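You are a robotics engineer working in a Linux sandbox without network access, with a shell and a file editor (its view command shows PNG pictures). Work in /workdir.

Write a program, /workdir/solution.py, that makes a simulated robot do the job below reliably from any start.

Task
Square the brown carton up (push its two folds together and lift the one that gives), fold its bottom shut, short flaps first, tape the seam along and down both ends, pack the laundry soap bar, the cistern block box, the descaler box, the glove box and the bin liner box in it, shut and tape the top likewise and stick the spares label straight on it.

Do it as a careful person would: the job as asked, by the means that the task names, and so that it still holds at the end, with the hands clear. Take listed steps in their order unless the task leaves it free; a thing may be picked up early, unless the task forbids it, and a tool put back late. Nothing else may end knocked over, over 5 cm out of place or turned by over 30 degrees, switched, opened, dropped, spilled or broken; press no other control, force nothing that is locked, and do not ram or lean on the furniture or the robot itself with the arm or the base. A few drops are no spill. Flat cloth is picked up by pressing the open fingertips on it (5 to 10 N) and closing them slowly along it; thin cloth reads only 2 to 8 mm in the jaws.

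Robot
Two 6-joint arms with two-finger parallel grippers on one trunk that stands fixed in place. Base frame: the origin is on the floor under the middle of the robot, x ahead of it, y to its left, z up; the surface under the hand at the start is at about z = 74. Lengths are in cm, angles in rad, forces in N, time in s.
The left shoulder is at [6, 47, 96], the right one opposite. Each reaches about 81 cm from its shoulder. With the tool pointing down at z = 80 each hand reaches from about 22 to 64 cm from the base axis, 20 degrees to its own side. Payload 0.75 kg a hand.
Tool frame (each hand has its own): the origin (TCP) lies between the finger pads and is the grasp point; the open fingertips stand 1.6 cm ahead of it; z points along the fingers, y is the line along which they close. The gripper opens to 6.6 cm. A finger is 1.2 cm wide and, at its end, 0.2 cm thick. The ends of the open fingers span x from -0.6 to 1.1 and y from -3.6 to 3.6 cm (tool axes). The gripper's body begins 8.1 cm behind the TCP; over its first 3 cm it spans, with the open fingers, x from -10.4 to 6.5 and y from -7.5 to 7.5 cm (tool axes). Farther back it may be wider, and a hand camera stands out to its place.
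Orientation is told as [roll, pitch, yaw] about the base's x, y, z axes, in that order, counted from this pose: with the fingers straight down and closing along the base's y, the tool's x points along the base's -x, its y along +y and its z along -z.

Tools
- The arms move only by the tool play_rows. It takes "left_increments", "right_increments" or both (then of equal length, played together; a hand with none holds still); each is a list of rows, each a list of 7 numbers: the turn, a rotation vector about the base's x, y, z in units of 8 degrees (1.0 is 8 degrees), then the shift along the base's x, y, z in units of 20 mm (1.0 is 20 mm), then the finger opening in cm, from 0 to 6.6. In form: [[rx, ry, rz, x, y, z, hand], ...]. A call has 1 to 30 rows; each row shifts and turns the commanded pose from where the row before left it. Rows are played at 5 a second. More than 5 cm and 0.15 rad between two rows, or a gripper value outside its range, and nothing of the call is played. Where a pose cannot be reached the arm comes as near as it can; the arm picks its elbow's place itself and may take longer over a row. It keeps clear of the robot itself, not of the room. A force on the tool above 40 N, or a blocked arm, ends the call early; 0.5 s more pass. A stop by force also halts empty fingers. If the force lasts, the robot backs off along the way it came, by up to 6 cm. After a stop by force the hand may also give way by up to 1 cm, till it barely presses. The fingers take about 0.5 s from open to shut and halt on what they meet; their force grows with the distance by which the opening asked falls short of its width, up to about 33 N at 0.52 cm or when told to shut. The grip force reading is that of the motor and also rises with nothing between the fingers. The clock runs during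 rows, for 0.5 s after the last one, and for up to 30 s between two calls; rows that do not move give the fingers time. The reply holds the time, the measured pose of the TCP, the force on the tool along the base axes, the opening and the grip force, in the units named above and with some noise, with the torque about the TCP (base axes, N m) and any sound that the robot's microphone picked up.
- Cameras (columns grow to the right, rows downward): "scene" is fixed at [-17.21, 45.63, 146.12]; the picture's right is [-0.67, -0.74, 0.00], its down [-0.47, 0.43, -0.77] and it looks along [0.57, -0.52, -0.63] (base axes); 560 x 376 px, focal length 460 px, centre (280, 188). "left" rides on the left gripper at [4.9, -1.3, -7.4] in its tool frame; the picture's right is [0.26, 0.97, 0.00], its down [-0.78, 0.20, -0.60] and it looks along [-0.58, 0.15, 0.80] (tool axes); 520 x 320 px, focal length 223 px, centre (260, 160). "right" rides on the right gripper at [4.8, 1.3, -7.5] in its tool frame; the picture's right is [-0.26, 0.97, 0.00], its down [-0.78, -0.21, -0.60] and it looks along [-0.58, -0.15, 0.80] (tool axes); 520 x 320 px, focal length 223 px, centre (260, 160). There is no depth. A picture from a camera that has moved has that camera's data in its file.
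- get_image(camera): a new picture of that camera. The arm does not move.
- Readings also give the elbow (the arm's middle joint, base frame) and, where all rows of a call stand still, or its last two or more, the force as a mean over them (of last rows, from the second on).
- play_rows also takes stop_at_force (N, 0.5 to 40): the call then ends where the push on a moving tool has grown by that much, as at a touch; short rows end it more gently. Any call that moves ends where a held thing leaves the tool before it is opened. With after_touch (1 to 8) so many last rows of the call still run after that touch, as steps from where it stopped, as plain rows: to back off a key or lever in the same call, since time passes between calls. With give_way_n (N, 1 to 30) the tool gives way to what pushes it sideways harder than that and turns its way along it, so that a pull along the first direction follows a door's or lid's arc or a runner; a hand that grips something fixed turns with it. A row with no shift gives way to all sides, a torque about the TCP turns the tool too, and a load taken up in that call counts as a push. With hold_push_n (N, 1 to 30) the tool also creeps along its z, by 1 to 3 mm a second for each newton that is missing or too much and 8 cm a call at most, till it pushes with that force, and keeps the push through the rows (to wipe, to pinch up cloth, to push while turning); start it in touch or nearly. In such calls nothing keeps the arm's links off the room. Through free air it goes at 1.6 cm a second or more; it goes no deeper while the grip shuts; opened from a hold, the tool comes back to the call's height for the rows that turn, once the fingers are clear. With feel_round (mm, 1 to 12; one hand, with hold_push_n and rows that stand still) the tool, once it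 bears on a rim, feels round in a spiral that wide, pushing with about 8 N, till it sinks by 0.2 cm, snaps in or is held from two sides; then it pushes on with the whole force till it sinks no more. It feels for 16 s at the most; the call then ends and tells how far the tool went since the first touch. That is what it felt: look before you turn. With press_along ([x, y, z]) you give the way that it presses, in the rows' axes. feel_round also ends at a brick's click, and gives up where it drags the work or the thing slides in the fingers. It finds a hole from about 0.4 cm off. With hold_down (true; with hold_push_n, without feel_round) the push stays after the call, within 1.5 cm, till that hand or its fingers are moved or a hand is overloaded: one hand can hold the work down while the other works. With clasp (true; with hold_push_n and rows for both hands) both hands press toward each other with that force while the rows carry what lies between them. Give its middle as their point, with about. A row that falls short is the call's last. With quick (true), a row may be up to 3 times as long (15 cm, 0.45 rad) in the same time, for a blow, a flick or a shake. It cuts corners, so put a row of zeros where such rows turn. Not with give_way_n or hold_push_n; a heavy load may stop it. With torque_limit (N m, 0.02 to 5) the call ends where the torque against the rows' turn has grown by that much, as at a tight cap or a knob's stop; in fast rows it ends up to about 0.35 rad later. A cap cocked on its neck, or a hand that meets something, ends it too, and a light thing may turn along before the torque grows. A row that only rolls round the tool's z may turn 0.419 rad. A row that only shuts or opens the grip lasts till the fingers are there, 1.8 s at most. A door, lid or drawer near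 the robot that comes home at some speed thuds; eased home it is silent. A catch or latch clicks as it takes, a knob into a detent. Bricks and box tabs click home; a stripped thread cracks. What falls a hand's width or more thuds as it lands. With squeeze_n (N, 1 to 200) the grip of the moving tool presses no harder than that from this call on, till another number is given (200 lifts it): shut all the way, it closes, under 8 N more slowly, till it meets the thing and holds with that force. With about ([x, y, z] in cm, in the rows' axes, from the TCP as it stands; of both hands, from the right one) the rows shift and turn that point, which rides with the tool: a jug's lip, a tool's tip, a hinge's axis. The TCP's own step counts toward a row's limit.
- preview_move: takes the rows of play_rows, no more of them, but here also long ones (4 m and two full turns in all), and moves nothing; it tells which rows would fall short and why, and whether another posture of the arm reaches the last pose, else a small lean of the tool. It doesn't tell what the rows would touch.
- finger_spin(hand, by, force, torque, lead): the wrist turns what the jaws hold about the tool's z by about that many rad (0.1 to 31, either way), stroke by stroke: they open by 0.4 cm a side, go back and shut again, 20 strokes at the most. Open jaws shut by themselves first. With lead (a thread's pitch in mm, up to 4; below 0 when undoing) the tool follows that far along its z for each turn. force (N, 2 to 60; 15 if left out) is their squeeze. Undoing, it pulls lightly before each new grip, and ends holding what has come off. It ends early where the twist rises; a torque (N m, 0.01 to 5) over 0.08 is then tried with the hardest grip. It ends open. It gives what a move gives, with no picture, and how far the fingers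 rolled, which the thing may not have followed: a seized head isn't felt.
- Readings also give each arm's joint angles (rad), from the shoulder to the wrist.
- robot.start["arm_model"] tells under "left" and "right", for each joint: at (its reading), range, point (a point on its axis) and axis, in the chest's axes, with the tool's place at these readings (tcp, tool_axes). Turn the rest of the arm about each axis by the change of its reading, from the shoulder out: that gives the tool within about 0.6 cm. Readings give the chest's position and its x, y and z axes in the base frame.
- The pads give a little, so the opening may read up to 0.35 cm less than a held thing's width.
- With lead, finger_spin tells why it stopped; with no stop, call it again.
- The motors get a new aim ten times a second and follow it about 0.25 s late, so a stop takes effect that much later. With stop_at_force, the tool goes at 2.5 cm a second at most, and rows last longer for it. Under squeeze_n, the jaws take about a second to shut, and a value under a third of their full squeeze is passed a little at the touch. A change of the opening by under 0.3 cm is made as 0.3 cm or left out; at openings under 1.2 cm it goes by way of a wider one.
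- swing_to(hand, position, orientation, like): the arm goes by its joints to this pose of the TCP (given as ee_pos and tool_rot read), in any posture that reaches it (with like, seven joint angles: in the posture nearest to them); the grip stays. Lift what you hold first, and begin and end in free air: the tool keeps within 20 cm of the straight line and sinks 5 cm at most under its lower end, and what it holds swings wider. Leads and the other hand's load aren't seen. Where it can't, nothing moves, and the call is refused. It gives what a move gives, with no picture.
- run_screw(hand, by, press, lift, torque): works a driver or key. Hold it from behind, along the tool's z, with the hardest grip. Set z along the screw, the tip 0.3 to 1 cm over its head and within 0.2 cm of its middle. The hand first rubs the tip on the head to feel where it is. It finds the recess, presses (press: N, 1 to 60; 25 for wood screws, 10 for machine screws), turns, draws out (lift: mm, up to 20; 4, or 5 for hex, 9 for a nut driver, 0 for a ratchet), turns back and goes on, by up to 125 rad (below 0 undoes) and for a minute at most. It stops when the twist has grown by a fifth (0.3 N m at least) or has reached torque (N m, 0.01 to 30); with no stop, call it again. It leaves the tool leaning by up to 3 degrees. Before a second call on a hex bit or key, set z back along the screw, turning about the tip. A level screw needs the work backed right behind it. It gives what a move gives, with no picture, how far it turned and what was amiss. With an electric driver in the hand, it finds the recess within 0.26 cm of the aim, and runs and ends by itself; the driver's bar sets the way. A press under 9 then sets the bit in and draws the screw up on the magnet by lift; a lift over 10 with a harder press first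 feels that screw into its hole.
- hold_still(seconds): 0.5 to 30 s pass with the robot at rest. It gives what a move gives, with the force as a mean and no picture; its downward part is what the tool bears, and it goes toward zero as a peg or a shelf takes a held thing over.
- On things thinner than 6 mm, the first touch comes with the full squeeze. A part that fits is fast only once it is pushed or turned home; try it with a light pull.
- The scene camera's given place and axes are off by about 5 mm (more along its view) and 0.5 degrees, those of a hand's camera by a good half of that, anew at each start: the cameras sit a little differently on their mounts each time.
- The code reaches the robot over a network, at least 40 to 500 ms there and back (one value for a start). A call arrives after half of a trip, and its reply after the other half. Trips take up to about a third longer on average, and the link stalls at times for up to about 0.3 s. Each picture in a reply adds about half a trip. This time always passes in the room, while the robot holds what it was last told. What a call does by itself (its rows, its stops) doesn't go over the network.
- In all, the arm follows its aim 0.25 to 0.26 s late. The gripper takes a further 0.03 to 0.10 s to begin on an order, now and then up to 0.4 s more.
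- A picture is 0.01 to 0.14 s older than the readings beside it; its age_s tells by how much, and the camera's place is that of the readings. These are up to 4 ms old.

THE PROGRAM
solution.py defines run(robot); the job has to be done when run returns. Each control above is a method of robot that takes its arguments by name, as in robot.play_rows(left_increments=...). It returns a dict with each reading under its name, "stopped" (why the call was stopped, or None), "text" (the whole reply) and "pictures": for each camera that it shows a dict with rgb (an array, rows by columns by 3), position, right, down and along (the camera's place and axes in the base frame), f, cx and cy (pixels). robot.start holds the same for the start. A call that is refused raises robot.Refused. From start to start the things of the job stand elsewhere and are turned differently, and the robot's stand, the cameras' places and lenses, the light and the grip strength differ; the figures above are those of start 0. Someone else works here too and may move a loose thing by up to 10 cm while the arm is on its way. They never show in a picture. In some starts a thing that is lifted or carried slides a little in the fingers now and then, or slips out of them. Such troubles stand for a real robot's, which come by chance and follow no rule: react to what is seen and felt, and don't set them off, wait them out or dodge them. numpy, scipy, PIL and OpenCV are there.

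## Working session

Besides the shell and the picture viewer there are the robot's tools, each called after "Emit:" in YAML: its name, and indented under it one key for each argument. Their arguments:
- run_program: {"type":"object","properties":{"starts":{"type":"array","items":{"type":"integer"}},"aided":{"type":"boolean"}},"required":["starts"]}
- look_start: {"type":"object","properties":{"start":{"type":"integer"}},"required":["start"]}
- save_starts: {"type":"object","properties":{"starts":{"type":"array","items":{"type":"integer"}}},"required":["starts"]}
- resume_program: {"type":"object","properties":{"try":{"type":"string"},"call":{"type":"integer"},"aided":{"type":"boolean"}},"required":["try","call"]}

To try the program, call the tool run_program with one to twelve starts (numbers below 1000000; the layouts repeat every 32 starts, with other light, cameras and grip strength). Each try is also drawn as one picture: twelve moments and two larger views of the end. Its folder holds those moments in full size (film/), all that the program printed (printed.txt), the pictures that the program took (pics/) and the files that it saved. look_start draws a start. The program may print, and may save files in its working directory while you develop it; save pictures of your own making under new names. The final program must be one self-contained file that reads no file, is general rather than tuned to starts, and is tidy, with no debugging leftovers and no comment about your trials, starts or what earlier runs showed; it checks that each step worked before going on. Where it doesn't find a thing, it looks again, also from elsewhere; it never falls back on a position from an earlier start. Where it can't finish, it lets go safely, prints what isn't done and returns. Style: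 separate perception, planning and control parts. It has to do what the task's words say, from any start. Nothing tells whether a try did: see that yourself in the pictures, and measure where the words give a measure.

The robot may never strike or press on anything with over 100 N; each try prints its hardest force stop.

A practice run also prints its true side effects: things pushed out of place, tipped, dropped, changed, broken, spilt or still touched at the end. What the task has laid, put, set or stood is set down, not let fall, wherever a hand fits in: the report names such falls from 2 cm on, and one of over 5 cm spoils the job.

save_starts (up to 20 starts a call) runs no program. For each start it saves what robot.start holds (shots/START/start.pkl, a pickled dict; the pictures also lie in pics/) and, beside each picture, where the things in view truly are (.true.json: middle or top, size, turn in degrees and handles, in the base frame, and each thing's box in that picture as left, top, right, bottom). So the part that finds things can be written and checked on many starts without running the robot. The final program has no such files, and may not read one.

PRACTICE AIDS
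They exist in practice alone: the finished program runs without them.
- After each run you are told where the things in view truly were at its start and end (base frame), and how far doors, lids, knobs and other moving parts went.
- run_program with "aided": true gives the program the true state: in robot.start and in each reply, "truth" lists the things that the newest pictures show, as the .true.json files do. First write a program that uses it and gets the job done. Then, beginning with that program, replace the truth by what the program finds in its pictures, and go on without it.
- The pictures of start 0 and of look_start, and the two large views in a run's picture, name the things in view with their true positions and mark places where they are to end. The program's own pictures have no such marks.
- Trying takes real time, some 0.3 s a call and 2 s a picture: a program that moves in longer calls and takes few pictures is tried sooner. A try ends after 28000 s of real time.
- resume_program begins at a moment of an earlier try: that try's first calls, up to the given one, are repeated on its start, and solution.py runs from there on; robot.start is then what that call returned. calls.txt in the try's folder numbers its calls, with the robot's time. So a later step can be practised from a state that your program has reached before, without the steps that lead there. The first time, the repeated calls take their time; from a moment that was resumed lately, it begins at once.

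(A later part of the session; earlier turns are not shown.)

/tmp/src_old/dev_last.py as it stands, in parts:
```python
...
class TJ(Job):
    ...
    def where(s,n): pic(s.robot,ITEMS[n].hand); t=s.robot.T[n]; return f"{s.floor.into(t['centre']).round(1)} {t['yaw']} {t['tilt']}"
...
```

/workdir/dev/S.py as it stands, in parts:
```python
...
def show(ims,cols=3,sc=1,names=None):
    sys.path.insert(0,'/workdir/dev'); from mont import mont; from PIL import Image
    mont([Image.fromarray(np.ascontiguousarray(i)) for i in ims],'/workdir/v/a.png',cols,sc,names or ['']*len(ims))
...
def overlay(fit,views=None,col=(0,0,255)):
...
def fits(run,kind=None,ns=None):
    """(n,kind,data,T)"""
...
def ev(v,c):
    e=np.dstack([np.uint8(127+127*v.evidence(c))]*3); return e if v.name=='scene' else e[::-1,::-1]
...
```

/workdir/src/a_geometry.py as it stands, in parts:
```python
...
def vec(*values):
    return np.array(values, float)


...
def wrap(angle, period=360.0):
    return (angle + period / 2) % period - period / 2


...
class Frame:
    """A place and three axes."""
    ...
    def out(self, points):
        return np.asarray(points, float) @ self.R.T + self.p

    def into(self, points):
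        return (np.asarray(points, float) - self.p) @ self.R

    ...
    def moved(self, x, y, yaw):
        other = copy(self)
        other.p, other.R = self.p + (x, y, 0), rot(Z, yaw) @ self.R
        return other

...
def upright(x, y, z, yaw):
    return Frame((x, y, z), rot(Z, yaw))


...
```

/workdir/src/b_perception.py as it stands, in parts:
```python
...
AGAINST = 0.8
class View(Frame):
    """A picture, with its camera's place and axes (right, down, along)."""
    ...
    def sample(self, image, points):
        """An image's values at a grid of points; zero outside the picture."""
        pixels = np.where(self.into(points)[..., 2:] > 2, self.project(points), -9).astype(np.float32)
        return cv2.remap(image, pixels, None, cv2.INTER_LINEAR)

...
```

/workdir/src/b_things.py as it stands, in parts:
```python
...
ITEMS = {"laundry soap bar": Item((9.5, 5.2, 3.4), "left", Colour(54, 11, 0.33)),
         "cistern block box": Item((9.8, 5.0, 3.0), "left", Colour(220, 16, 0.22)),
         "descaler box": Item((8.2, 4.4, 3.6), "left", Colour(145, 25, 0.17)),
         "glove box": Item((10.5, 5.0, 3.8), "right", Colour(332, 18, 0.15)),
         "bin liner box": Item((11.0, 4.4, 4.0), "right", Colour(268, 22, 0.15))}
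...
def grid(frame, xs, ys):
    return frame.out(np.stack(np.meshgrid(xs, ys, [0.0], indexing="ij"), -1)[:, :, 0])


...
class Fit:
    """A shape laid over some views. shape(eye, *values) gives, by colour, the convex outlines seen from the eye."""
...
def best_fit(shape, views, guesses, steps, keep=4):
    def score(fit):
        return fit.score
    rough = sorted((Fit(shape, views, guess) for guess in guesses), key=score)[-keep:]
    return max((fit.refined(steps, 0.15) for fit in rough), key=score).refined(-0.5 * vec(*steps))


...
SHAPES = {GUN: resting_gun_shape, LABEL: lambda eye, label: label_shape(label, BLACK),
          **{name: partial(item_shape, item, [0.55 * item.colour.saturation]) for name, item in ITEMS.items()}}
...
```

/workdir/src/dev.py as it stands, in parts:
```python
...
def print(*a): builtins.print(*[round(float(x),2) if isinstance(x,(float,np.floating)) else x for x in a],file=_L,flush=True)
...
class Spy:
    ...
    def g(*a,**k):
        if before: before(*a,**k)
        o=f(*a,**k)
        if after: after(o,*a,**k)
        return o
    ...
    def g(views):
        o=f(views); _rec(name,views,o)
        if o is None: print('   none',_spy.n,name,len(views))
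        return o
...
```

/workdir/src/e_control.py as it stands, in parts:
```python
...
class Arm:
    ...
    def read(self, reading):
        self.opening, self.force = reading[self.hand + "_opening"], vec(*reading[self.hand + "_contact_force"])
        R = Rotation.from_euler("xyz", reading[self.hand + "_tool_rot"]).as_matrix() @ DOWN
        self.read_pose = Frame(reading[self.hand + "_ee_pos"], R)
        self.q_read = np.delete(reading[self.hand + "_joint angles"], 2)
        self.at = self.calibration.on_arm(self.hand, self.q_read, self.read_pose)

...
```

```bash
cd /workdir && cat dev/S.py; sed -n 1,60p src/b_perception.py
```

```text
import glob,pickle,time,sys,json,os
exec(''.join(open(f).read() for f in sorted(glob.glob('/workdir/src/[a-f]*_*.py'))))
np.set_printoptions(precision=2,suppress=True,linewidth=200)
def things(n):
    T={}
    for c in ('left','right','scene'): T.update({t['name']:t for t in json.load(open(f'/workdir/shots/{n}/pics/000_{c}.true.json'))['things']})
    return T
def flat_of(n):
    t=things(n)['brown carton inside']; R=rot(Z,t['yaw']); return Frame(vec(*t['top'][:2],74)+R@vec(8.5,4.8,0),R)
def replies(run):
    f=open(sorted(glob.glob(f'/workdir/runs/{run}*'))[-1]+'/replies.pkl','rb'); Rs=[]
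    try:
        while 1: Rs.append({**(Rs[-1] if Rs else {}),**pickle.load(f)})
    except EOFError: return Rs
def cal10():
    C=Calibration(); C.offset={'right':np.radians([-.99,-.12,.15,3.49,-.5,-.76]),'left':np.radians([-1.54,-.11,-.39,4.38,2.31,-3.63])}; C.foot={'right':vec(-.09,-.36,.03),'left':vec(.37,.17,-.05)}; return C
def run_view(run,name,C=None):
    from PIL import Image
    f=sorted(glob.glob(f'/workdir/runs/{run}*'))[-1]+'/pics/'+name; j=json.load(open(f+'.json')); j['rgb']=np.array(Image.open(f+'.png').convert('RGB')); cam=name.split('_')[1]; q=None
    if cam!='scene':
        def d(r):
            R=Rotation.from_euler('xyz',r[cam+'_tool_rot']).as_matrix()@DOWN; return np.linalg.norm(R@camera_mount(cam).p+r[cam+'_ee_pos']-j['position'])
        q=np.delete(min(replies(run),key=d)[cam+'_joint angles'],2)
    v=View(cam,j,q); return C.correct(v) if C else v
def rectify(v,o,u,w,nu,nw,s=20):
    g=np.mgrid[0:nw*s,0:nu*s]/s; P=o+g[1][...,None]*u+g[0][...,None]*w; m=v.project(P).astype(np.float32); return cv2.remap(v.rgb,m[...,0],m[...,1],cv2.INTER_LINEAR)
def show(ims,cols=3,sc=1,names=None):
    sys.path.insert(0,'/workdir/dev'); from mont import mont; from PIL import Image
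    mont([Image.fromarray(np.ascontiguousarray(i)) for i in ims],'/workdir/v/a.png',cols,sc,names or ['']*len(ims))
COL={'laundry soap bar':(230,200,0),'cistern block box':(0,80,220),'descaler box':(0,160,60),'glove box':(240,100,160),'bin liner box':(130,60,190),'label feeder':(60,60,60),'spares label':(170,170,170),'red tape gun':(220,0,0)}
def blocks_of(n):
    T=things(n); B={k:Block(t['centre'],rot(Z,t['yaw']),t['size']) for k,t in T.items() if 'tilt' in t and 'brown carton' not in k}
    if 'label feeder' not in B and 'spares label' in B: l=B['spares label']; B['label feeder']=Block(l.out((0,2.5,-3.75)),l.R,(12,11.8,7.5))
    return B
def top_map(B,s=3):
    im=np.full((70*s,130*s,3),255,np.uint8); px=lambda P:np.round(np.c_[(55-P[:,1])*s,(85-P[:,0])*s]).astype(np.int32)
    for x in range(20,85,10): cv2.line(im,(0,(85-x)*s),(130*s,(85-x)*s),(225,225,225) if x!=40 else (190,190,190))
    for y in range(-70,55,10): cv2.line(im,((55-y)*s,0),((55-y)*s,70*s),(225,225,225) if y else (190,190,190))
    for k,b in B.items():
        P=px(b.out(np.array([(1,1,0),(1,-1,0),(-1,-1,0),(-1,1,0)])*b.size/2))
        cv2.fillPoly(im,[P],COL[k]) if k in COL else cv2.polylines(im,[P],True,(150,90,30) if 'flat' in k else (0,0,0))
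    return im,px
class W0:
    table=74
    def __init__(s,n): s.things=blocks_of(n)
def start_views(n):
    s=pickle.load(open(f'/workdir/shots/{n}/start.pkl','rb'))
    return {c:View(c,p,None if c=='scene' else np.delete(s[c+'_joint angles'],2)) for c,p in s['pictures'].items()}
def survey(s):
    """calibrated survey views, truth, calibration, track points"""
    f=sorted(glob.glob(f'/workdir/runs/*_start{s}/views.pkl'))[-1]; D,T=pickle.load(open(f,'rb')); V=[View(n,p,q) for n,q,p in D]
    hid={h:finger_mask([v for v in V if v.name==h]) for h in HANDS}
    if not os.path.exists(f+'.cal'):
        t=time.time(); C,n,tr,miss=calibrate(V,hid); print(s,n,'t',round(time.time()-t,1),'median miss',np.median(miss).round(2),np.bincount(tr.owner[miss<1]))
        for h in HANDS: print('  ',h,np.degrees(C.offset[h]),C.foot[h],C.mount[h].p)
        pickle.dump(({k:(m.p,m.R) for k,m in C.mount.items()},C.foot,C.offset,tr.points[np.unique(tr.track[miss<1])]),open(f+'.cal','wb'))
    m,foot,off,pts=pickle.load(open(f+'.cal','rb')); C=Calibration(); C.mount={k:Frame(*a) for k,a in m.items()}; C.foot,C.offset=foot,off
    for v in V: v.hidden=hid.get(v.name)
    return [C.correct(v) for v in V],T,C,pts
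SURV=sorted({int(f.split('start')[1].split('/')[0]) for f in glob.glob('/workdir/runs/*/views.pkl')})
def balanced(V):
    W={c:table_colour([v for v in V if v.name==c]) for c in {v.name for v in V}}
    return [v.balance(W[v.name]) for v in V]
def true_frames(T):
    F={n:Block(T[n]['centre'],rot(Z,T[n]['yaw']),T[n]['size']) for n in ITEMS}
    t=T['brown carton inside']; R=rot(Z,t['yaw']); F['flat']=Frame(vec(*t['top'][:2],74)+R@vec(8.5,4.8,0),R)
    t=T['red tape gun']; R=rot(Z,t['yaw']); F['gun']=Frame(t['handles'][0]+R@vec(7.25,0,0),R)
    t=T['spares label']; F['label']=upright(*t['centre'],t['yaw']+90); return F
def overlay(fit,views=None,col=(0,0,255)):
    ims=[]
    for v in views or fit.views:
        im=v.rgb.copy()
        for c,O in fit.shape(v.p,*fit.values).items():
            for o in O:
                if v.into(o)[:,2].min()>1: cv2.polylines(im,[cv2.convexHull(np.int32(16*v.project(o)))],True,col,1,cv2.LINE_AA,4)
        ims.append(im if v.name=='scene' else im[::-1,::-1])
    return ims
def world_of(n):
    d=pickle.load(open('/workdir/dev/lay.pkl','rb'))[n]; w=World(); g=list(d['gun']); g[3]=g[3] if abs(g[3])<25 else 8
    L=upright(*d['leaf'][:2],74,d['leaf'][2]).frame(Frame((-10,0,0),rot(Y,30))).block(span((0,-23,-1),(10,23,31)))
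    w.things={FLAT:upright(*d['flat']),GUN:upright(*g),LEAFLET:L,FEEDER:upright(*d['label']),LABEL:upright(*d['label']),**{k:Block(c,rot(Z,y),ITEMS[k].size) for k,(c,y) in d['items'].items()}}
    ys=[f.p[1] for f in w.things.values()]; w.table=span((29.5 if n in (13,14,16,18) else 24.8 if n in (0,2,3,5,6,15,19,22,23,29) else 20,min(ys)-22,0),(100,max(max(ys)+6,48),148)); return w
def world_map(w,extra=(),s=3):
    im=np.full((75*s,135*s,3),255,np.uint8); px=lambda P:np.round(np.c_[(58-P[:,1])*s,(85-P[:,0])*s]).astype(np.int32)
    for P,c in extra:
        for p in px(P[P[:,2]<78.5]): cv2.circle(im,p.tolist(),0,c)
    for k in w.things:
        for b in w.bulk(k):
            H=cv2.convexHull(px(b.surface(50))); cv2.fillPoly(im,[H],COL[k]) if k in COL else cv2.polylines(im,[H],True,(150,90,30) if k==FLAT else (200,0,0) if k==GUN else (0,0,0))
    return im
def why(w,x): return f'[f{x.freedom:.2f} h{x.headroom:.1f} '+' '.join(f'{k[:7]}{x.gap(B):.1f}' for k,B in [('plat',[PLATFORM])]+[(k,w.bulk(k)) for k in w.things if k not in x.ignore] if x.gap(B)<1.3)+']'
def hh(hand,path,other,opose):
    """least gap between two arms"""
    qo=max(postures(other,opose),key=lambda q:q[4]); c,r=body_balls(other,qo,opose.grip); g=[]
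    for q0 in entries(hand,path):
        g.append(round(min((cdist(a,c)-r-b[:,None]).min() for a,b in (body_balls(hand,q,p.grip) for q,p in zip(track(hand,path,q0),path))),1))
    return g
import io,zlib
class _U(pickle.Unpickler):
    def persistent_load(s,n): return globals().get(n)
def rundir(run): return sorted(glob.glob(f'/workdir/runs/{run}*'))[-1]
def fits(run,kind=None,ns=None):
    """(n,kind,data,T)"""
    from PIL import Image
    d=rundir(run); P=sorted([x for x in glob.glob(d+'/pics/*.png') if '/000_' not in x],key=lambda x:int(os.path.basename(x).split('_')[0])); f=open(d+'/fits.pkl','rb'); g=[l for l in open(d+'/calls.txt')][-(len(replies(run))-1):]; P=P[-sum('get_image' in l for l in g):]
    try:
        while 1:
            n,k,b=pickle.load(f)
            if (kind and not (k in kind if not isinstance(kind,str) else k.startswith(kind))) or (ns and n not in ns): continue
            data,T,W=_U(io.BytesIO(zlib.decompress(b))).load()
            for v in data[0]:
                assert v.name in P[v.k-1],(v.name,P[v.k-1]); v.rgb=np.array(Image.open(P[v.k-1]).convert('RGB')); v.balance(W[v.name])
            yield n,k,data,T
    except EOFError: pass
def state(run,k):
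    f=open(rundir(run)+'/states.pkl','rb')
    while 1:
        n,s=pickle.load(f)
        if n==k: return _U(io.BytesIO(zlib.decompress(s))).load()
def ev(v,c):
    e=np.dstack([np.uint8(127+127*v.evidence(c))]*3); return e if v.name=='scene' else e[::-1,::-1]
def tape_map(V,T,s=8):
    """unrolled strip: near wall | top | far wall, from the best view of each"""
    f,b=T['brown carton'],T['brown carton back wall']; rim=upright(*(vec(*f['centre'])+b['centre'])/2+5.5*Z,wrap(f['yaw'],180)); ims=[]
    for o,u,n,L in (((-12.35,6,-10),Z,-X,10),((-12.5,6,0),X,Z,25),((12.35,6,0),-Z,X,10)):
        c=rim.out(vec(*o)+u*L/2-6*Y); v=max(V,key=lambda v:unit(v.p-c)@(rim.R@n)); ims+=[rectify(v,rim.out(o),rim.R@u,-rim.R[:,1],L,12,s),np.zeros((12*s,2,3),np.uint8)]
    return np.hstack(ims)


# ======================================================================
# Perception: cameras
# ======================================================================

Colour = namedtuple("Colour", "hue spread saturation")
AGAINST = 0.8


class View(Frame):
    """A picture, with its camera's place and axes (right, down, along)."""

    def __init__(self, name, picture, q):
        axes = np.column_stack([picture["right"], picture["down"], picture["along"]])
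        super().__init__(picture["position"], Rotation.from_matrix(axes).as_matrix())
        self.name, self.q, self.given = name, q, Frame(self.p, self.R)
        self.rgb, self.f = np.asarray(picture["rgb"], np.uint8), picture["f"]
        self.centre = vec(picture["cx"], picture["cy"]) - 0.5
        self.hsv, self.known = None, {}

    def project(self, points):
        local = self.into(points)
        return local[..., :2] / np.maximum(local[..., 2:], 0.1) * self.f + self.centre

    def rays(self, pixels):
        flat = (np.asarray(pixels, float) - self.centre) / self.f
        return np.concatenate([flat, np.ones_like(flat[..., :1])], -1) @ self.R.T

    def sample(self, image, points):
        """An image's values at a grid of points; zero outside the picture."""
        pixels = np.where(self.into(points)[..., 2:] > 2, self.project(points), -9).astype(np.float32)
        return cv2.remap(image, pixels, None, cv2.INTER_LINEAR)

    def balance(self, white):
        self.hsv = cv2.cvtColor((cv2.GaussianBlur(self.rgb, (0, 0), 0.8) / white).astype(np.float32), cv2.COLOR_RGB2HSV)
        return self

    def evidence(self, colour):
        """For each pixel: 1 if it has the colour, 0 if the black robot may hide it, else below 0."""
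        if colour not in self.known:
            hue, saturation, light = cv2.split(self.hsv)
            has = (np.abs(wrap(hue - colour.hue)) <= colour.spread) & (saturation >= colour.saturation)
            dark = (light < 0.55) & (saturation * light < 0.12)
            has = cv2.morphologyEx(np.uint8(has & ~dark), cv2.MORPH_CLOSE, np.ones((7, 7)))
            self.known[colour] = cv2.GaussianBlur(np.float32(np.where(has, 1, -AGAINST * ~dark)), (0, 0), 1.5)
        return self.known[colour]

    def ahead(self, points):
        """The corners of that part of a convex solid which is ahead of the camera."""
        depth = self.into(points)[:, 2:] - 1.5
        front = depth[:, 0] > 0
        cuts = [points[front] + (p - points[front]) * depth[front] / (depth[front] - d)
                for p, d in zip(points[~front], depth[~front])]
        return np.vstack([points[front], *cuts])

    def covered(self, colour, outlines):
        """The evidence in the pixels that convex outlines cover."""
        hulls = [self.project(points) for points in map(self.ahead, outlines) if len(points)]
        if not hulls:
```

```bash
cd /workdir && export OMP_NUM_THREADS=1 && cat > /tmp/a.py <<'E'
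exec(open('/workdir/dev/S.py').read())
ims=[]
for n,k,data,T in fits('161_start112','near',[63,72]):
    V,o,frame=data
    name='laundry soap bar'
    fit = best_fit(lambda eye, *values: SHAPES[name](eye, frame.moved(*values)), V, [(0, 0, 0)], (0.8, 0.8, 4))
    f0=Fit(fit.shape,V,(0,0,0))
    print(n,k,fit.values,fit.support,f0.support)
    ims+=overlay(f0)+[ev(V[0],ITEMS[name].colour._replace(saturation=0.55*.33))]
    P=grid(Frame(frame.out(Z*1.7),frame.R),np.arange(-4,4.1,2),np.arange(-1,2.1,1))
    print(V[0].sample(V[0].hsv,P).reshape(-1,3))
show(ims,2,1)
E
python3 /tmp/a.py
```

```text
63 near laundry soap bar [4.52 0.27 5.  ] 0.8570395806976324 0.6452108184717137
[[ 51.45   0.75   0.97]
 [ 49.18   0.39   1.04]
 [ 50.11   0.65   1.03]
 [ 51.03   0.73   1.  ]
 [ 50.5    0.69   0.98]
 [ 45.48   0.19   1.06]
 [ 48.72   0.51   1.06]
 [ 48.47   0.23   1.09]
 [ 40.95   0.06   1.08]
 [111.25   0.02   1.14]
 [ 54.1    0.17   1.13]
 [ 51.27   0.22   1.13]
 [ 46.17   0.37   1.09]
 [202.35   0.03   1.17]
 [219.67   0.06   1.21]
 [206.42   0.03   1.17]
 [ 47.23   0.3    1.13]
 [123.65   0.02   1.16]
 [211.35   0.05   1.19]
 [ 85.72   0.05   1.16]]
72 near laundry soap bar [5.35 0.22 2.16] 0.8207112970711297 0.5149953139643861
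[[ 51.39   0.75   1.08]
 [ 55.39   0.34   1.12]
 [ 52.5    0.68   1.12]
 [ 51.12   0.73   1.12]
 [ 50.83   0.69   1.1 ]
 [ 70.34   0.13   1.13]
 [ 54.93   0.5    1.12]
 [ 65.84   0.17   1.14]
 [104.13   0.06   1.18]
 [198.4    0.07   1.21]
 [ 85.32   0.11   1.19]
 [ 76.53   0.17   1.18]
 [ 58.04   0.33   1.13]
 [214.25   0.1    1.26]
 [216.68   0.11   1.27]
 [215.02   0.1    1.26]
 [ 70.47   0.25   1.18]
 [213.66   0.1    1.25]
 [216.63   0.11   1.27]
 [210.3    0.09   1.24]]
```

View /workdir/v/a.png

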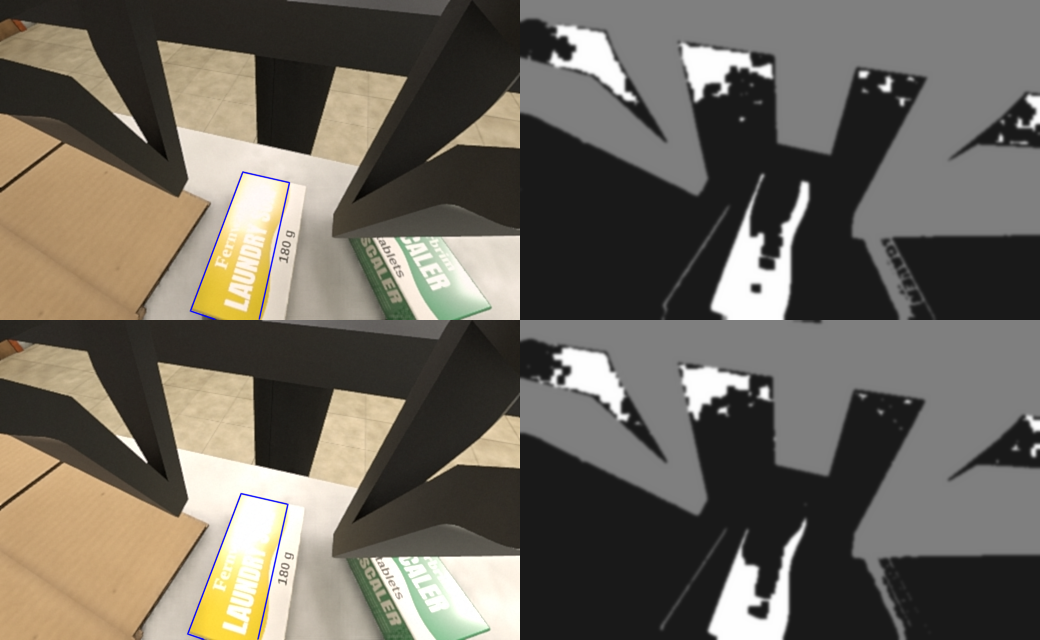

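```bash
cd /workdir && cat dev/near.py; cat src/dev.py; cat dev/all dev/b; df -h . | tail -1
```

```text
import glob,re,numpy as np,sys
rows=[]
for d in sorted(glob.glob('runs/1[0-9][0-9]_*')):
    if int(d[5:8])<int(sys.argv[1]): continue
    try: L=open(d+'/log.txt').read().split('\n')
    except: continue
    lean=0;k=0;cur={}
    for l in L:
        if m:=re.match(r'\d+ tape_seam (\d+)',l): lean=int(m[1]);k=0
        if m:=re.match(r'\s+r (\d+) (\S+) (\S+) (\w*) \[(.*?)\] \[(.*?)\]',l):
            a=float(m[2]); b=np.array(m[5].split(),float); t=np.array(m[6].split(),float); cur[a]=(int(m[3]),b,t,m[4])
            if a==14.5: k+=1
            if a==-13.5 and -10.4 in cur: rows.append((d[5:],int(m[1]),lean,k,cur[a][0],cur[a][3],(cur[-10.4][2]-cur[-10.4][1])[0].round(1),cur[-14.3][2],t,cur.get(14.5,(0,0,[0]))[2][0]))
for lean in (66,78):
    R=[r for r in rows if r[2]==lean and r[3]==1]
    ok=[r for r in R if r[4]>0]; print(lean,len(R),len(ok),'ok: dx',np.percentile([r[6] for r in ok],(0,10,50,90,100)).round(1),'corner x',np.percentile([r[7][0] for r in ok],(0,10,50,90,100)).round(1),'end x',np.percentile([r[8][0] for r in ok],(0,10,50,90,100)).round(1),'end y',np.percentile([r[8][1] for r in ok],(0,10,50,90,100)).round(1))
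    for r in R:
        if r[4]<=0: print('  ',*r)

# ---- dev ----
import builtins, pickle, time, sys, io, base64, zlib, functools
np.set_printoptions(precision=2,suppress=True,linewidth=200)
_L=open('log.txt','w')
def print(*a): builtins.print(*[round(float(x),2) if isinstance(x,(float,np.floating)) else x for x in a],file=_L,flush=True)
def dbg(*a): print('   .',_spy.n,*a)
_S=open('replies.pkl','wb'); _K=open('states.pkl','wb'); _F=open('fits.pkl','wb')
class _P(pickle.Pickler):
    def persistent_id(s,o):
        if isinstance(o,type) and o.__module__==Frame.__module__: return o.__name__
        if isinstance(o,Spy): return '_spy'
class _U(pickle.Unpickler):
    def persistent_load(s,n): return globals()[n]
def _dumps(o): f=io.BytesIO(); _P(f).dump(o); return zlib.compress(f.getvalue(),1)
View.__getstate__=lambda v:{**v.__dict__,'known':{},'hsv':None,'rgb':None}
View.__copy__=lambda v:(o:=object.__new__(View),o.__dict__.update(v.__dict__))[0]
class Spy:
    def __init__(s,r):
        global _spy; _spy=s; s.r=r; s.start=r.start; s.Refused=r.Refused; s.T={}; s.n=FROM; s.np=0; s.job=None; s.note(r.start)
    def save(s): pickle.dump((s.n,_dumps((s.job,s.T))),_K); _K.flush()
    def note(s,o):
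        s.new={t['name']:dict(t,n=s.n) for t in o.get('truth') or []}; s.T.update(s.new)
        pickle.dump({k:v for k,v in o.items() if k!='pictures'},_S); _S.flush()
    def __getattr__(s,k):
        def f(**kw):
            try: o=getattr(s.r,k)(**kw)
            except s.Refused as e: print('  ! refused',s.n,k,str(e)[:150]); raise
            s.n+=1; s.note(o); s.np+=k=='get_image'
            if k!='get_image':
                e=[l[:200] for l in o['text'].split('\n') if l and not l.startswith(('left_','right_','chest','clock','left joints','right joints','stops so')) and 'squeeze' not in l and set(l.replace(',','').split())-{'heard:','rip','snap'}]
                if e: print('  !',s.n,e)
            return o
        return f
def pic(*cams):
    return [_spy.job.eyes.view(c) for c in cams or ('scene',)]
def fr(f): return None if f is None else f'({f.p[0]:.1f} {f.p[1]:.1f} {f.yaw:.0f})'
def true_of(name):
    T=_spy.T
    if name in ITEMS and name in T: return upright(*T[name]['centre'],T[name]['yaw'])
    if name==FLAT: t=T['brown carton inside']; R=rot(Z,t['yaw']); return Frame(vec(*t['top'][:2],74)+R@vec(8.5,4.8,0),R)
    if name==GUN and 'red tape gun' in T: g=T['red tape gun']; R=rot(Z,g['yaw'])@rot(X,180*(g['tilt']>170)); return Frame(g['handles'][0]+R@vec(7.25,0,0),R)
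    if name==LABEL and 'spares label' in T: t=T['spares label']; return upright(*t['centre'],t['yaw']+90)
def err(name,f):
    t=true_of(name)
    return '' if t is None or f is None else f'e({f.p[0]-t.p[0]:.1f} {f.p[1]-t.p[1]:.1f} {wrap(f.yaw-t.yaw):.0f})'
def hinges():
    return ' '.join(''.join(w[0] for w in n.split()[2:4])+f"{t['now']:.0f}" for n,t in sorted(_spy.T.items(),key=lambda a:a[0].split()[3:]+a[0].split()) if 'now' in t and abs(t['now'])>2.5 and 'right wall' not in n and 'back wall' not in n)
def carton_true():
    g=lambda n:_spy.T.get('brown carton'+n); P=[p for p in ((g(''),g(' back wall')),(g(' left wall'),g(' right wall'))) if None not in p]
    if P: a,b=max(P,key=lambda p:min(p[0]['n'],p[1]['n'])); return (vec(*a['centre'])+b['centre'])/2
def _wrap(cls,name,before=None,after=None):
    f=getattr(cls,name) if cls else globals()[name]
    @functools.wraps(f)
    def g(*a,**k):
        if before: before(*a,**k)
        o=f(*a,**k)
        if after: after(o,*a,**k)
        return o
    setattr(cls,name,g) if cls else globals().__setitem__(name,g)
def _step(name):
    def before(s,*a,**k): _spy.save(); print(_spy.n,name,*[x[:7] if isinstance(x,str) else x for x in a if isinstance(x,(str,int,float,np.number))])
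    _wrap(Job,name,before)
for _n in STEPS:
    if hasattr(Job,_n): _step(_n)
def _rec(kind,*data): pickle.dump((_spy.n,kind,_dumps((data,_spy.T,_spy.job.eyes.white))),_F); _F.flush()
_wrap(Body,'picture',after=lambda v,*a:setattr(v,'k',_spy.np))
def _found(o,s,name,*a,**k):
    t=true_of(name)
    if t is not None and not alike(Frame((*o.p[:2],t.p[2]),o.R),t,.8,3) or VERB or name==FLAT: print('   f',_spy.n,name[:7],fr(o),err(name,o))
_wrap(Eyes,'find',after=_found)
def _finder(name,f):
    def g(views):
        o=f(views); _rec(name,views,o)
        if o is None: print('   none',_spy.n,name,len(views))
        return o
    return g
Eyes.FINDERS={n:_finder(n,f) for n,f in Eyes.FINDERS.items()}
_wrap(Eyes,'survey',after=lambda o,s:print('  ','edge',round(s.world.near_edge,1),*[n[:3]+fr(f)+err(n,f) for n,f in s.world.things.items() if n not in (FEEDER,*ITEMS)]))
def _carton(o,guess,views):
    _rec('carton',views,o,guess); t=carton_true()
    print('   c',_spy.n,len(views),*(('none',t) if o is None else (fr(footing(o)),f'sh{o.shear:.0f}',o.flaps.round().astype(int),'' if t is None else f'e{(o.p-t).round(1)} y{_spy.T["brown carton"]["yaw"]}')),hinges())
_wrap(None,'find_carton',after=_carton)
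def _held(o,shape,tool,held,views,*a):
    _rec('held',views,o,tool,held)
    if o is None or not alike(o,held,1.,8) or VERB: print('   h',_spy.n,o and ((o.p-held.p).round(1),round(np.degrees(to_rotvec(o.R@held.R.T)[1]))))
_wrap(None,'find_held',after=_held)
_wrap(Job,'roll',after=lambda o,s,rim,k:print('   r',_spy.n,k[-1][0],o,'snap'*s.body.heard.count('snap'),rim.into(s.arm['right'].at.out(s.arm['right'].contact)).round(1),true_roller().round(1),np.linalg.norm(s.arm['right'].give).round(1)))
def _near(o,shape,frame,views):
    n=next((k for k,f in SHAPES.items() if f is shape),'?'); _rec('near '+n,views,o,frame); t=true_of(n)
    if o is None or t is not None and not alike(Frame((*o.p[:2],t.p[2]),o.R),t,.7,3) or VERB: print('   g',_spy.n,n[:7],err(n,frame),'->',o and err(n,o))
_wrap(None,'find_near',after=_near)
def _wf(o,s,k,**kw): k[-1].squeeze>=3 and print('   w',_spy.n,f"{k[-1].opening} a{o:.2f} h{_spy.T['brown carton left wall']['now']}",*[f"{a.give[2]:.2f}" for a in s.arm.values()])
_wrap(Job,'work_folds',after=_wf)
_fl=find_label
def find_label(views,*a):
    o=_fl(views,*a); _rec('stuck',views,o); print('   L',fr(o),err(LABEL,o)); return o
def inside():
    F=upright(*carton_true()[:2],74,wrap(_spy.T['brown carton']['yaw'],180))
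    return ' '.join(f"{n[:3]}{F.into(t['centre']).round(1)}{wrap(t['yaw']-F.yaw,180):.0f}"+(f"t{t['tilt']}" if t['tilt'] else '') for n,t in _spy.T.items() if n in ITEMS and np.abs(F.into(t['centre'])[:2]).max()<12)
_wrap(Job,'pack',after=lambda *a:print('   in',inside()))
_wrap(None,'area_inside',after=lambda o,c,col,v:(_rec('inside',[v],c),2<o<15 and print('   none? area',_spy.n,o)))
def _tails(o,s):
    c=s.world.things[CARTON]; V=sum((s.eyes.tour('right',end_poses(c.rim,e),1) for e in (1,-1)),[]); _rec('tails',V,c)
_wrap(Job,'return_gun',after=_tails)
def job(robot):
    r=Spy(robot)
    r.job=N=Job(r)
    if STATE:
        r.job,r.T=_U(io.BytesIO(zlib.decompress(base64.b64decode(STATE)))).load(); O=r.job
        for o,n in ((O,N),(O.body,N.body),(O.eyes,N.eyes),(O.world,N.world),*((O.arm[h],N.arm[h]) for h in HANDS)): o.__dict__={**n.__dict__,**o.__dict__}
    return r.job
def true_rim():
    T=_spy.T; f,b=T['brown carton'],T['brown carton back wall']; return upright(*(vec(*f['centre'])+b['centre'])/2+5.3*Z,wrap(f['yaw'],180))
def true_roller():
    rim=true_rim(); t=_spy.T['red tape gun']; c,h=vec(*t['centre']),vec(*t['handles'][0]); n=-rim.R[:,1]
    u=rot(n,-np.degrees(np.arctan2(1.8,9.3)))@unit(c-h); n=unit(n-u*(n@u)); return rim.into(Frame(h+7.25*u,np.column_stack([u,np.cross(n,u),n])).out(ROLLER))
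def true_gun():
    rim=true_rim(); t=_spy.T['red tape gun']; c,h=vec(*t['centre']),vec(*t['handles'][0]); n=-rim.R[:,1]
    u=rot(n,-np.degrees(np.arctan2(1.8,9.3)))@unit(c-h); n=unit(n-u*(n@u)); return Frame(h+7.25*u,np.column_stack([u,np.cross(n,u),n]))
def gun_state():
    a=_spy.job.arm['right']; g=_spy.T['red tape gun']; h,c=a.at.into(g['handles'][0]),a.at.into(g['centre']); d=c-h
    return f"h{h.round(1)} sw{15-np.degrees(np.arctan2(d[2],d[0])):.0f} pry{np.degrees(np.arcsin(d[1]/np.linalg.norm(d)))+11:.1f} o{a.opening} F{a.force.round()}"
def true_lean():
    g=true_gun(); return np.degrees(np.arcsin(g.R[:,0]@true_rim().R[:,0]))
def pieces(J,rim,keys,step=1.0):
    K=[keys[0]]
    for a,b in zip(keys,keys[1:]): K+=[Roll(*k) for k in np.linspace(a,b,2+int(np.hypot(a[0]-b[0],a[1]-b[1])/step-.01))[1:]]
    hold,along=J.arm['left'].want,rim.R[:,0]
    for a,b in zip(K,K[1:]):
        stroke=taping_path(rim,J.gun_held,[a,b]); P=[np.clip(p.push@along,-3,3)*(abs(b.along)>13) for p in stroke]
        J.body.heard=''; J.body.follow({'right':stroke,'left':[hold._replace(push=hold.push-p*along-abs(p)*Z) for p in P]})
        print(' ',_spy.n,*vec(b.along,b.aside,b.height,b.push_along,b.push_up,b.cant).round(1),repr(J.body.heard),true_roller().round(1),f'L{true_lean():.0f}',gun_state())
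def to_far_end(J,lean):
    J.take_gun(); J.check_gun(); rim=J.world.things[CARTON].rim; K=taping_keys(rim,lean,{})
    J.body.travel("right", taping_path(rim, GUN_IN_TOOL, sum(K.values(), [])), [GUN]); J.check_gun(); J.roll(rim,K['reach']); _spy.save(); print(_spy.n,'saved',J.body.reply['right_grip_force'])
    return rim,K
def end_poses(rim, end):
    """Poses from which the right hand's camera sees the near (-1) or far (1) end wall."""
    eyes = (((21, -12, 9), -120), ((21, -17, 9), -80)) if end > 0 else (((-24, -12, 8), 0), ((-22, -8, 11), 0))
    return [gaze("right", rim.out(eye), rim.out((end * HALF_LENGTH, 0, -5)), spin) for eye, spin in eyes]


#!/bin/bash
# all [RUN CALL STEP]: the whole job with retries
cd /workdir; dev/b $1 $2 <<F
def run(robot):
    J=job(robot)
    for k,(n,s) in enumerate(J.steps()):
        if k>=${3:-0} and k<${4:-99}: _spy.save(); print(_spy.n,'STEP',k); J.attempt(s)
    print('DONE')
F
#!/bin/bash
# b [k] [RUN CALL]
rm -f /workdir/v/a.png
cd /workdir; if [ "$1" = k ]; then shift; else cat > src/exp.py; fi
python3 - $1 $2 > /tmp/state.py <<'P'
import sys,glob,pickle,base64
st=None; n=int(sys.argv[2]) if len(sys.argv)>2 else 0
if n:
    try:
        f=open(sorted(glob.glob(f'runs/{sys.argv[1]}*'))[0]+'/states.pkl','rb')
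        while st is None:
            k,s=pickle.load(f)
            if k==n: st=base64.b64encode(s).decode()
    except (OSError,EOFError): print('no state',file=sys.stderr)
print(f'\nFROM={n}; STATE={st!r}; VERB=0')
print("STEPS='park pack slide_flat square_up stand_up carry shut_and_tape fold_short_flap shut_long_flaps fetch_gun topple_gun settle_gun take_gun lay_gun tape_seam stick_label'.split()")
P
cat src/[a-f]*_*.py /tmp/state.py src/dev.py src/exp.py src/devend.py > solution.py
python3 dev/names.py solution.py
/dev/vda        252G  9.7G   72G  12% /
```

```bash
cd /workdir && export OMP_NUM_THREADS=1 && cat > dev/neartest.py <<'E'
exec(open('/workdir/dev/S.py').read())
old=View.evidence
def new(self, colour):
    if colour not in self.known:
        hue, saturation, light = cv2.split(self.hsv)
        has = (np.abs(wrap(hue - colour.hue)) <= colour.spread) & (saturation >= colour.saturation)
        dark = (light < 0.55) & (saturation * light < 0.12)
        glare = (self.rgb.max(2) > 250) & (light > 1.05) & (saturation<colour.saturation)
        has = cv2.morphologyEx(np.uint8(has & ~dark), cv2.MORPH_CLOSE, np.ones((7, 7)))
        self.known[colour] = cv2.GaussianBlur(np.float32(np.where(has, 1, -AGAINST * ~(dark|glare))), (0, 0), 1.5)
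    return self.known[colour]
E=[]
for d in sorted(sum((glob.glob(f'runs/{r}_*') for r in sys.argv[1:]),[])):
    try:
      for n,k,data,T in fits(d[5:],'near'):
        V,o,frame=data; name=k[5:]
        if name not in ITEMS or name not in T: continue
        t=upright(*T[name]['centre'],T[name]['yaw']); row=[]
        for f in (old,new):
            View.evidence=f; V[0].known={}
            fit = best_fit(lambda eye, *values: SHAPES[name](eye, frame.moved(*values)), V, [(0, 0, 0)], (0.8, 0.8, 4)); g=frame.moved(*fit.values)
            row+=[*t.into(g.p)[:2],wrap(g.yaw-t.yaw),fit.support]
        row=vec(*row); moved=np.linalg.norm(t.p-frame.p)
        if moved<1.3: E.append(row)
        if moved>1.3 or np.abs(row[[0,1,4,5]]).max()>.6 or row[[3,7]].min()<.65: print(d[5:],n,name[:5],round(moved,1),row)
    except AssertionError as e: print(d,'assert')
E=np.array(E); print(len(E),np.abs(E).mean(0),np.percentile(np.abs(E),95,axis=0))
E
(python3 dev/neartest.py 161 148 > /tmp/n1.txt 2>&1 &  python3 dev/neartest.py 151 145 > /tmp/n2.txt 2>&1; wait); cat /tmp/n1.txt /tmp/n2.txt
```

```text
148_start76 465 desca 6.3 [-0.72  0.3   0.14  0.84 -0.72  0.3   0.14  0.84]
148_start77 341 laund 8.1 [ 0.34 -0.02  4.29  0.94  0.34 -0.02  4.29  0.94]
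148_start77 349 laund 0.3 [-0.19 -0.25 -1.9   0.64 -0.2  -0.32 -0.54  0.75]
148_start77 360 laund 0.4 [-0.19 -0.26 -1.41  0.62 -0.19 -0.26 -1.41  0.65]
148_start77 371 laund 0.4 [-0.21 -0.29 -2.32  0.63 -0.21 -0.29 -2.32  0.63]
148_start77 382 laund 0.4 [-0.18 -0.28 -1.84  0.63 -0.18 -0.28 -1.84  0.63]
148_start80 63 laund 0.2 [-0.29 -0.1   0.43  0.63 -0.29 -0.1   0.43  0.63]
148_start80 89 bin l 0.5 [-0.65 -0.3  -0.54  0.74 -0.65 -0.3  -0.54  0.74]
148_start80 96 bin l 0.4 [-0.74 -0.33 -0.23  0.91 -0.74 -0.33 -0.23  0.91]
148_start80 542 glove 0.4 [-0.66 -0.21  0.67  0.92 -0.66 -0.21  0.67  0.92]
148_start80 584 bin l 0.5 [-0.91 -0.27  0.23  0.97 -0.91 -0.27  0.23  0.97]
148_start81 374 laund 0.5 [-0.61 -0.2   0.27  0.85 -0.61 -0.2   0.27  0.85]
148_start81 407 ciste 0.3 [-0.69 -0.18  0.38  0.92 -0.69 -0.18  0.38  0.92]
148_start82 448 laund 0.3 [-0.33 -0.62  0.33  0.82 -0.34 -0.66  0.08  0.86]
148_start82 515 desca 0.6 [-0.46 -0.66 -0.62  0.78 -0.46 -0.66 -0.62  0.78]
148_start83 437 desca 0.4 [-0.63 -0.07 -0.1   0.86 -0.63 -0.07 -0.1   0.86]
148_start86 82 glove 0.6 [-0.71 -0.12  0.64  0.98 -0.71 -0.12  0.64  0.98]
148_start86 442 glove 0.7 [-0.67 -0.13  0.36  0.98 -0.67 -0.13  0.36  0.98]
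148_start86 444 glove 0.7 [-0.9  -0.19  0.48  0.93 -0.9  -0.19  0.48  0.93]
148_start86 474 bin l 0.5 [-0.64 -0.23  0.33  0.93 -0.64 -0.23  0.33  0.93]
148_start86 476 bin l 0.7 [-0.97 -0.22 -0.07  0.96 -0.97 -0.22 -0.07  0.96]
148_start87 426 ciste 0.7 [-0.73 -0.18 -0.06  0.98 -0.78 -0.21  0.21  0.99]
148_start87 428 ciste 0.7 [-1.03 -0.25  0.58  0.91 -1.03 -0.28  0.26  0.99]
148_start87 460 desca 0.6 [-0.3  -0.65  0.81  0.81 -0.3  -0.65  0.81  0.81]
161_start112 63 laund 0.0 [-4.51 -0.21  4.9   0.86 -0.06 -0.   -0.51  0.94]
161_start112 72 laund 0.0 [-5.34 -0.11  2.    0.82 -2.07 -0.04 -0.38  0.92]
161_start112 81 laund 0.0 [-5.11  0.    0.4   0.84 -0.18 -0.07 -1.57  0.94]
161_start112 90 laund 0.0 [-4.96 -0.1   2.38  0.84 -0.08 -0.03 -0.74  0.94]
161_start112 99 laund 0.1 [-5.05 -0.03  1.73  0.84 -0.13 -0.06 -1.59  0.95]
161_start114 399 ciste 0.7 [-0.64 -0.57 -0.45  0.85 -0.64 -0.57 -0.45  0.85]
161_start114 433 desca 0.8 [-0.65 -0.65 -0.44  0.79 -0.65 -0.65 -0.44  0.79]
161_start116 488 bin l 5.7 [ 0.32 -0.15 -2.08  0.94  0.32 -0.15 -2.08  0.94]
161_start117 466 desca 7.5 [-0.07  0.01 -2.63  0.88 -0.07  0.01 -2.63  0.88]
161_start118 415 desca 0.3 [-0.63 -0.16 -0.48  0.81 -0.63 -0.16 -0.48  0.81]
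161_start118 451 glove 0.5 [-0.65 -0.31  0.95  0.89 -0.63 -0.34  0.69  0.99]
161_start118 484 bin l 0.4 [-0.66 -0.26  0.4   0.97 -0.59 -0.27  0.49  0.98]
161_start119 392 ciste 0.7 [-0.86 -0.03  0.49  0.97 -0.88 -0.03  0.48  0.98]
161_start119 395 ciste 0.9 [-1.14 -0.12  0.82  0.93 -1.16 -0.12  0.95  0.96]
161_start119 428 desca 0.7 [-0.73 -0.75  1.06  0.83 -0.73 -0.75  1.06  0.83]
161_start120 182 glove 15.9 [-61.06  12.72 -92.5    0.   -61.06  12.72 -92.5    0.  ]
161_start122 85 glove 0.8 [0.7  0.34 1.37 0.98 0.7  0.34 1.37 0.98]
161_start122 415 ciste 4.8 [ 0.48 -0.29  1.19  0.94  0.5  -0.3   0.79  0.94]
161_start123 371 ciste 0.6 [-0.75  0.1   0.16  0.93 -0.75  0.1   0.16  0.93]
161_start123 402 desca 0.7 [-0.61 -0.44  0.31  0.98 -0.61 -0.44  0.31  0.98]
161_start123 405 desca 0.7 [-0.6  -0.53  0.26  0.96 -0.6  -0.53  0.26  0.96]
161_start123 416 desca 0.5 [ 0.13  0.67 -0.33  0.83  0.13  0.67 -0.33  0.83]
161_start123 419 desca 0.7 [ 0.1   0.7  -0.81  0.94  0.1   0.7  -0.81  0.94]
406 [0.31 0.19 0.6  0.93 0.25 0.19 0.58 0.93] [0.66 0.5  1.48 0.98 0.63 0.51 1.38 0.98]
145_start65 73 bin l 0.7 [-0.81 -0.01 -0.19  0.95 -0.78 -0.02  0.13  0.96]
145_start65 75 bin l 0.8 [-0.81 -0.07 -0.13  0.91 -0.81 -0.07 -0.13  0.91]
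145_start65 82 bin l 0.7 [-0.71 -0.34 -0.58  0.95 -0.73 -0.35 -0.57  0.96]
145_start65 418 ciste 0.5 [-0.65 -0.48  0.4   0.92 -0.65 -0.48  0.4   0.92]
145_start65 498 desca 0.6 [-0.81 -0.55  0.02  0.85 -0.81 -0.55  0.02  0.85]
145_start65 530 glove 0.7 [-0.71  0.08 -0.09  0.97 -0.77  0.08 -0.19  0.99]
145_start65 532 glove 0.8 [-0.96  0.08  0.14  0.9  -0.96  0.08  0.14  0.9 ]
145_start65 561 bin l 0.7 [-0.78 -0.3  -0.56  0.96 -0.78 -0.3  -0.56  0.96]
145_start65 563 bin l 0.8 [-1.04 -0.34 -0.3   0.94 -1.04 -0.34 -0.3   0.94]
145_start66 61 laund 0.8 [0.07 0.78 0.76 0.93 0.07 0.78 0.76 0.93]
145_start66 63 laund 0.8 [0.08 0.73 0.86 0.94 0.08 0.73 0.86 0.94]
145_start66 70 laund 0.9 [-0.46  0.66  1.15  0.92 -0.46  0.66  1.15  0.92]
145_start66 73 bin l 0.8 [ 0.75 -0.39  0.22  0.94  0.75 -0.39  0.22  0.94]
145_start66 75 bin l 0.9 [ 0.69 -0.35  0.11  0.97  0.69 -0.35  0.11  0.97]
145_start66 82 bin l 1.0 [ 0.92 -0.23  0.09  0.93  0.92 -0.23  0.09  0.93]
145_start66 342 laund 0.7 [-0.85  0.43 -0.35  0.8  -0.85  0.43 -0.35  0.8 ]
145_start66 344 laund 1.0 [-0.95  0.35 -0.01  0.64 -0.95  0.35 -0.01  0.64]
145_start66 375 ciste 0.6 [-0.01  0.7  -0.63  0.95 -0.01  0.7  -0.63  0.95]
145_start66 480 desca 0.5 [ 0.81 -0.23 -1.02  0.93  0.81 -0.23 -1.02  0.93]
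145_start66 515 glove 0.7 [0.7  0.02 0.5  0.97 0.7  0.02 0.5  0.97]
145_start66 546 bin l 1.0 [ 0.75 -0.38 -0.28  0.91  0.75 -0.38 -0.28  0.91]
145_start66 555 bin l 1.0 [ 0.87 -0.29 -0.07  0.93  0.87 -0.29 -0.07  0.93]
145_start66 557 bin l 0.9 [ 0.87 -0.26  0.52  0.96  0.87 -0.26  0.52  0.96]
145_start67 75 glove 0.5 [-0.73 -0.36 -0.46  0.95 -0.73 -0.36 -0.46  0.95]
145_start67 82 glove 0.5 [-0.61 -0.03  0.55  0.98 -0.61 -0.03  0.55  0.98]
145_start67 420 desca 0.5 [-0.66  0.07 -0.05  0.93 -0.66  0.07 -0.05  0.93]
145_start67 422 desca 0.7 [-0.68  0.04  0.06  0.86 -0.68  0.04  0.06  0.86]
145_start67 456 glove 0.4 [-0.61 -0.08  1.06  0.9  -0.61 -0.08  1.06  0.9 ]
145_start67 487 bin l 0.5 [ 0.66 -0.1  -0.18  0.96  0.66 -0.1  -0.18  0.96]
145_start68 529 bin l 8.1 [   1.52   -2.51 -107.71    0.61    1.52   -2.51 -107.71    0.61]
145_start69 95 bin l 0.7 [-0.74  0.29  0.19  0.94 -0.74  0.29  0.19  0.94]
145_start69 104 bin l 1.1 [-0.7   0.19  0.19  0.94 -0.7   0.19  0.19  0.94]
145_start69 462 glove 0.8 [-0.7  -0.23 -0.14  0.98 -0.7  -0.23 -0.14  0.98]
145_start69 464 glove 0.7 [-0.87 -0.26 -0.41  0.92 -0.87 -0.26 -0.41  0.94]
145_start69 493 bin l 0.7 [-0.79  0.21  0.28  0.95 -0.79  0.21  0.28  0.95]
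145_start69 495 bin l 0.8 [-0.94  0.17  0.42  0.96 -0.94  0.17  0.42  0.96]
151_start101 75 bin l 0.7 [-0.7   0.41  0.5   0.97 -0.68  0.37  0.76  0.99]
151_start101 78 bin l 0.8 [-0.86  0.42  0.18  0.97 -0.84  0.41  0.25  0.97]
151_start101 85 bin l 0.9 [-0.83 -0.08  0.49  0.96 -0.83 -0.08  0.49  0.96]
151_start101 464 glove 0.8 [-0.86 -0.17 -0.34  0.97 -0.86 -0.16 -0.31  0.97]
151_start101 467 glove 0.9 [-1.07 -0.16 -0.27  0.9  -1.07 -0.16 -0.27  0.9 ]
151_start101 496 bin l 0.7 [-0.86 -0.02  0.22  0.95 -0.86 -0.02  0.22  0.95]
151_start101 499 bin l 0.9 [-1.09 -0.07  0.49  0.96 -1.09 -0.07  0.49  0.96]
151_start102 64 laund 7.6 [ 0.19 -0.21  0.3   0.94  0.19 -0.21  0.3   0.94]
151_start102 393 ciste 0.6 [-0.49 -0.68 -0.44  0.86 -0.49 -0.68 -0.44  0.86]
151_start105 422 laund 8.5 [0.39 0.23 6.21 0.92 0.39 0.23 6.21 0.92]
151_start107 363 laund 0.1 [-0.06 -0.12  0.29  0.65 -0.06 -0.12  0.29  0.77]
372 [0.27 0.19 0.55 0.94 0.27 0.19 0.56 0.94] [0.79 0.48 1.38 0.98 0.78 0.48 1.39 0.99]
```

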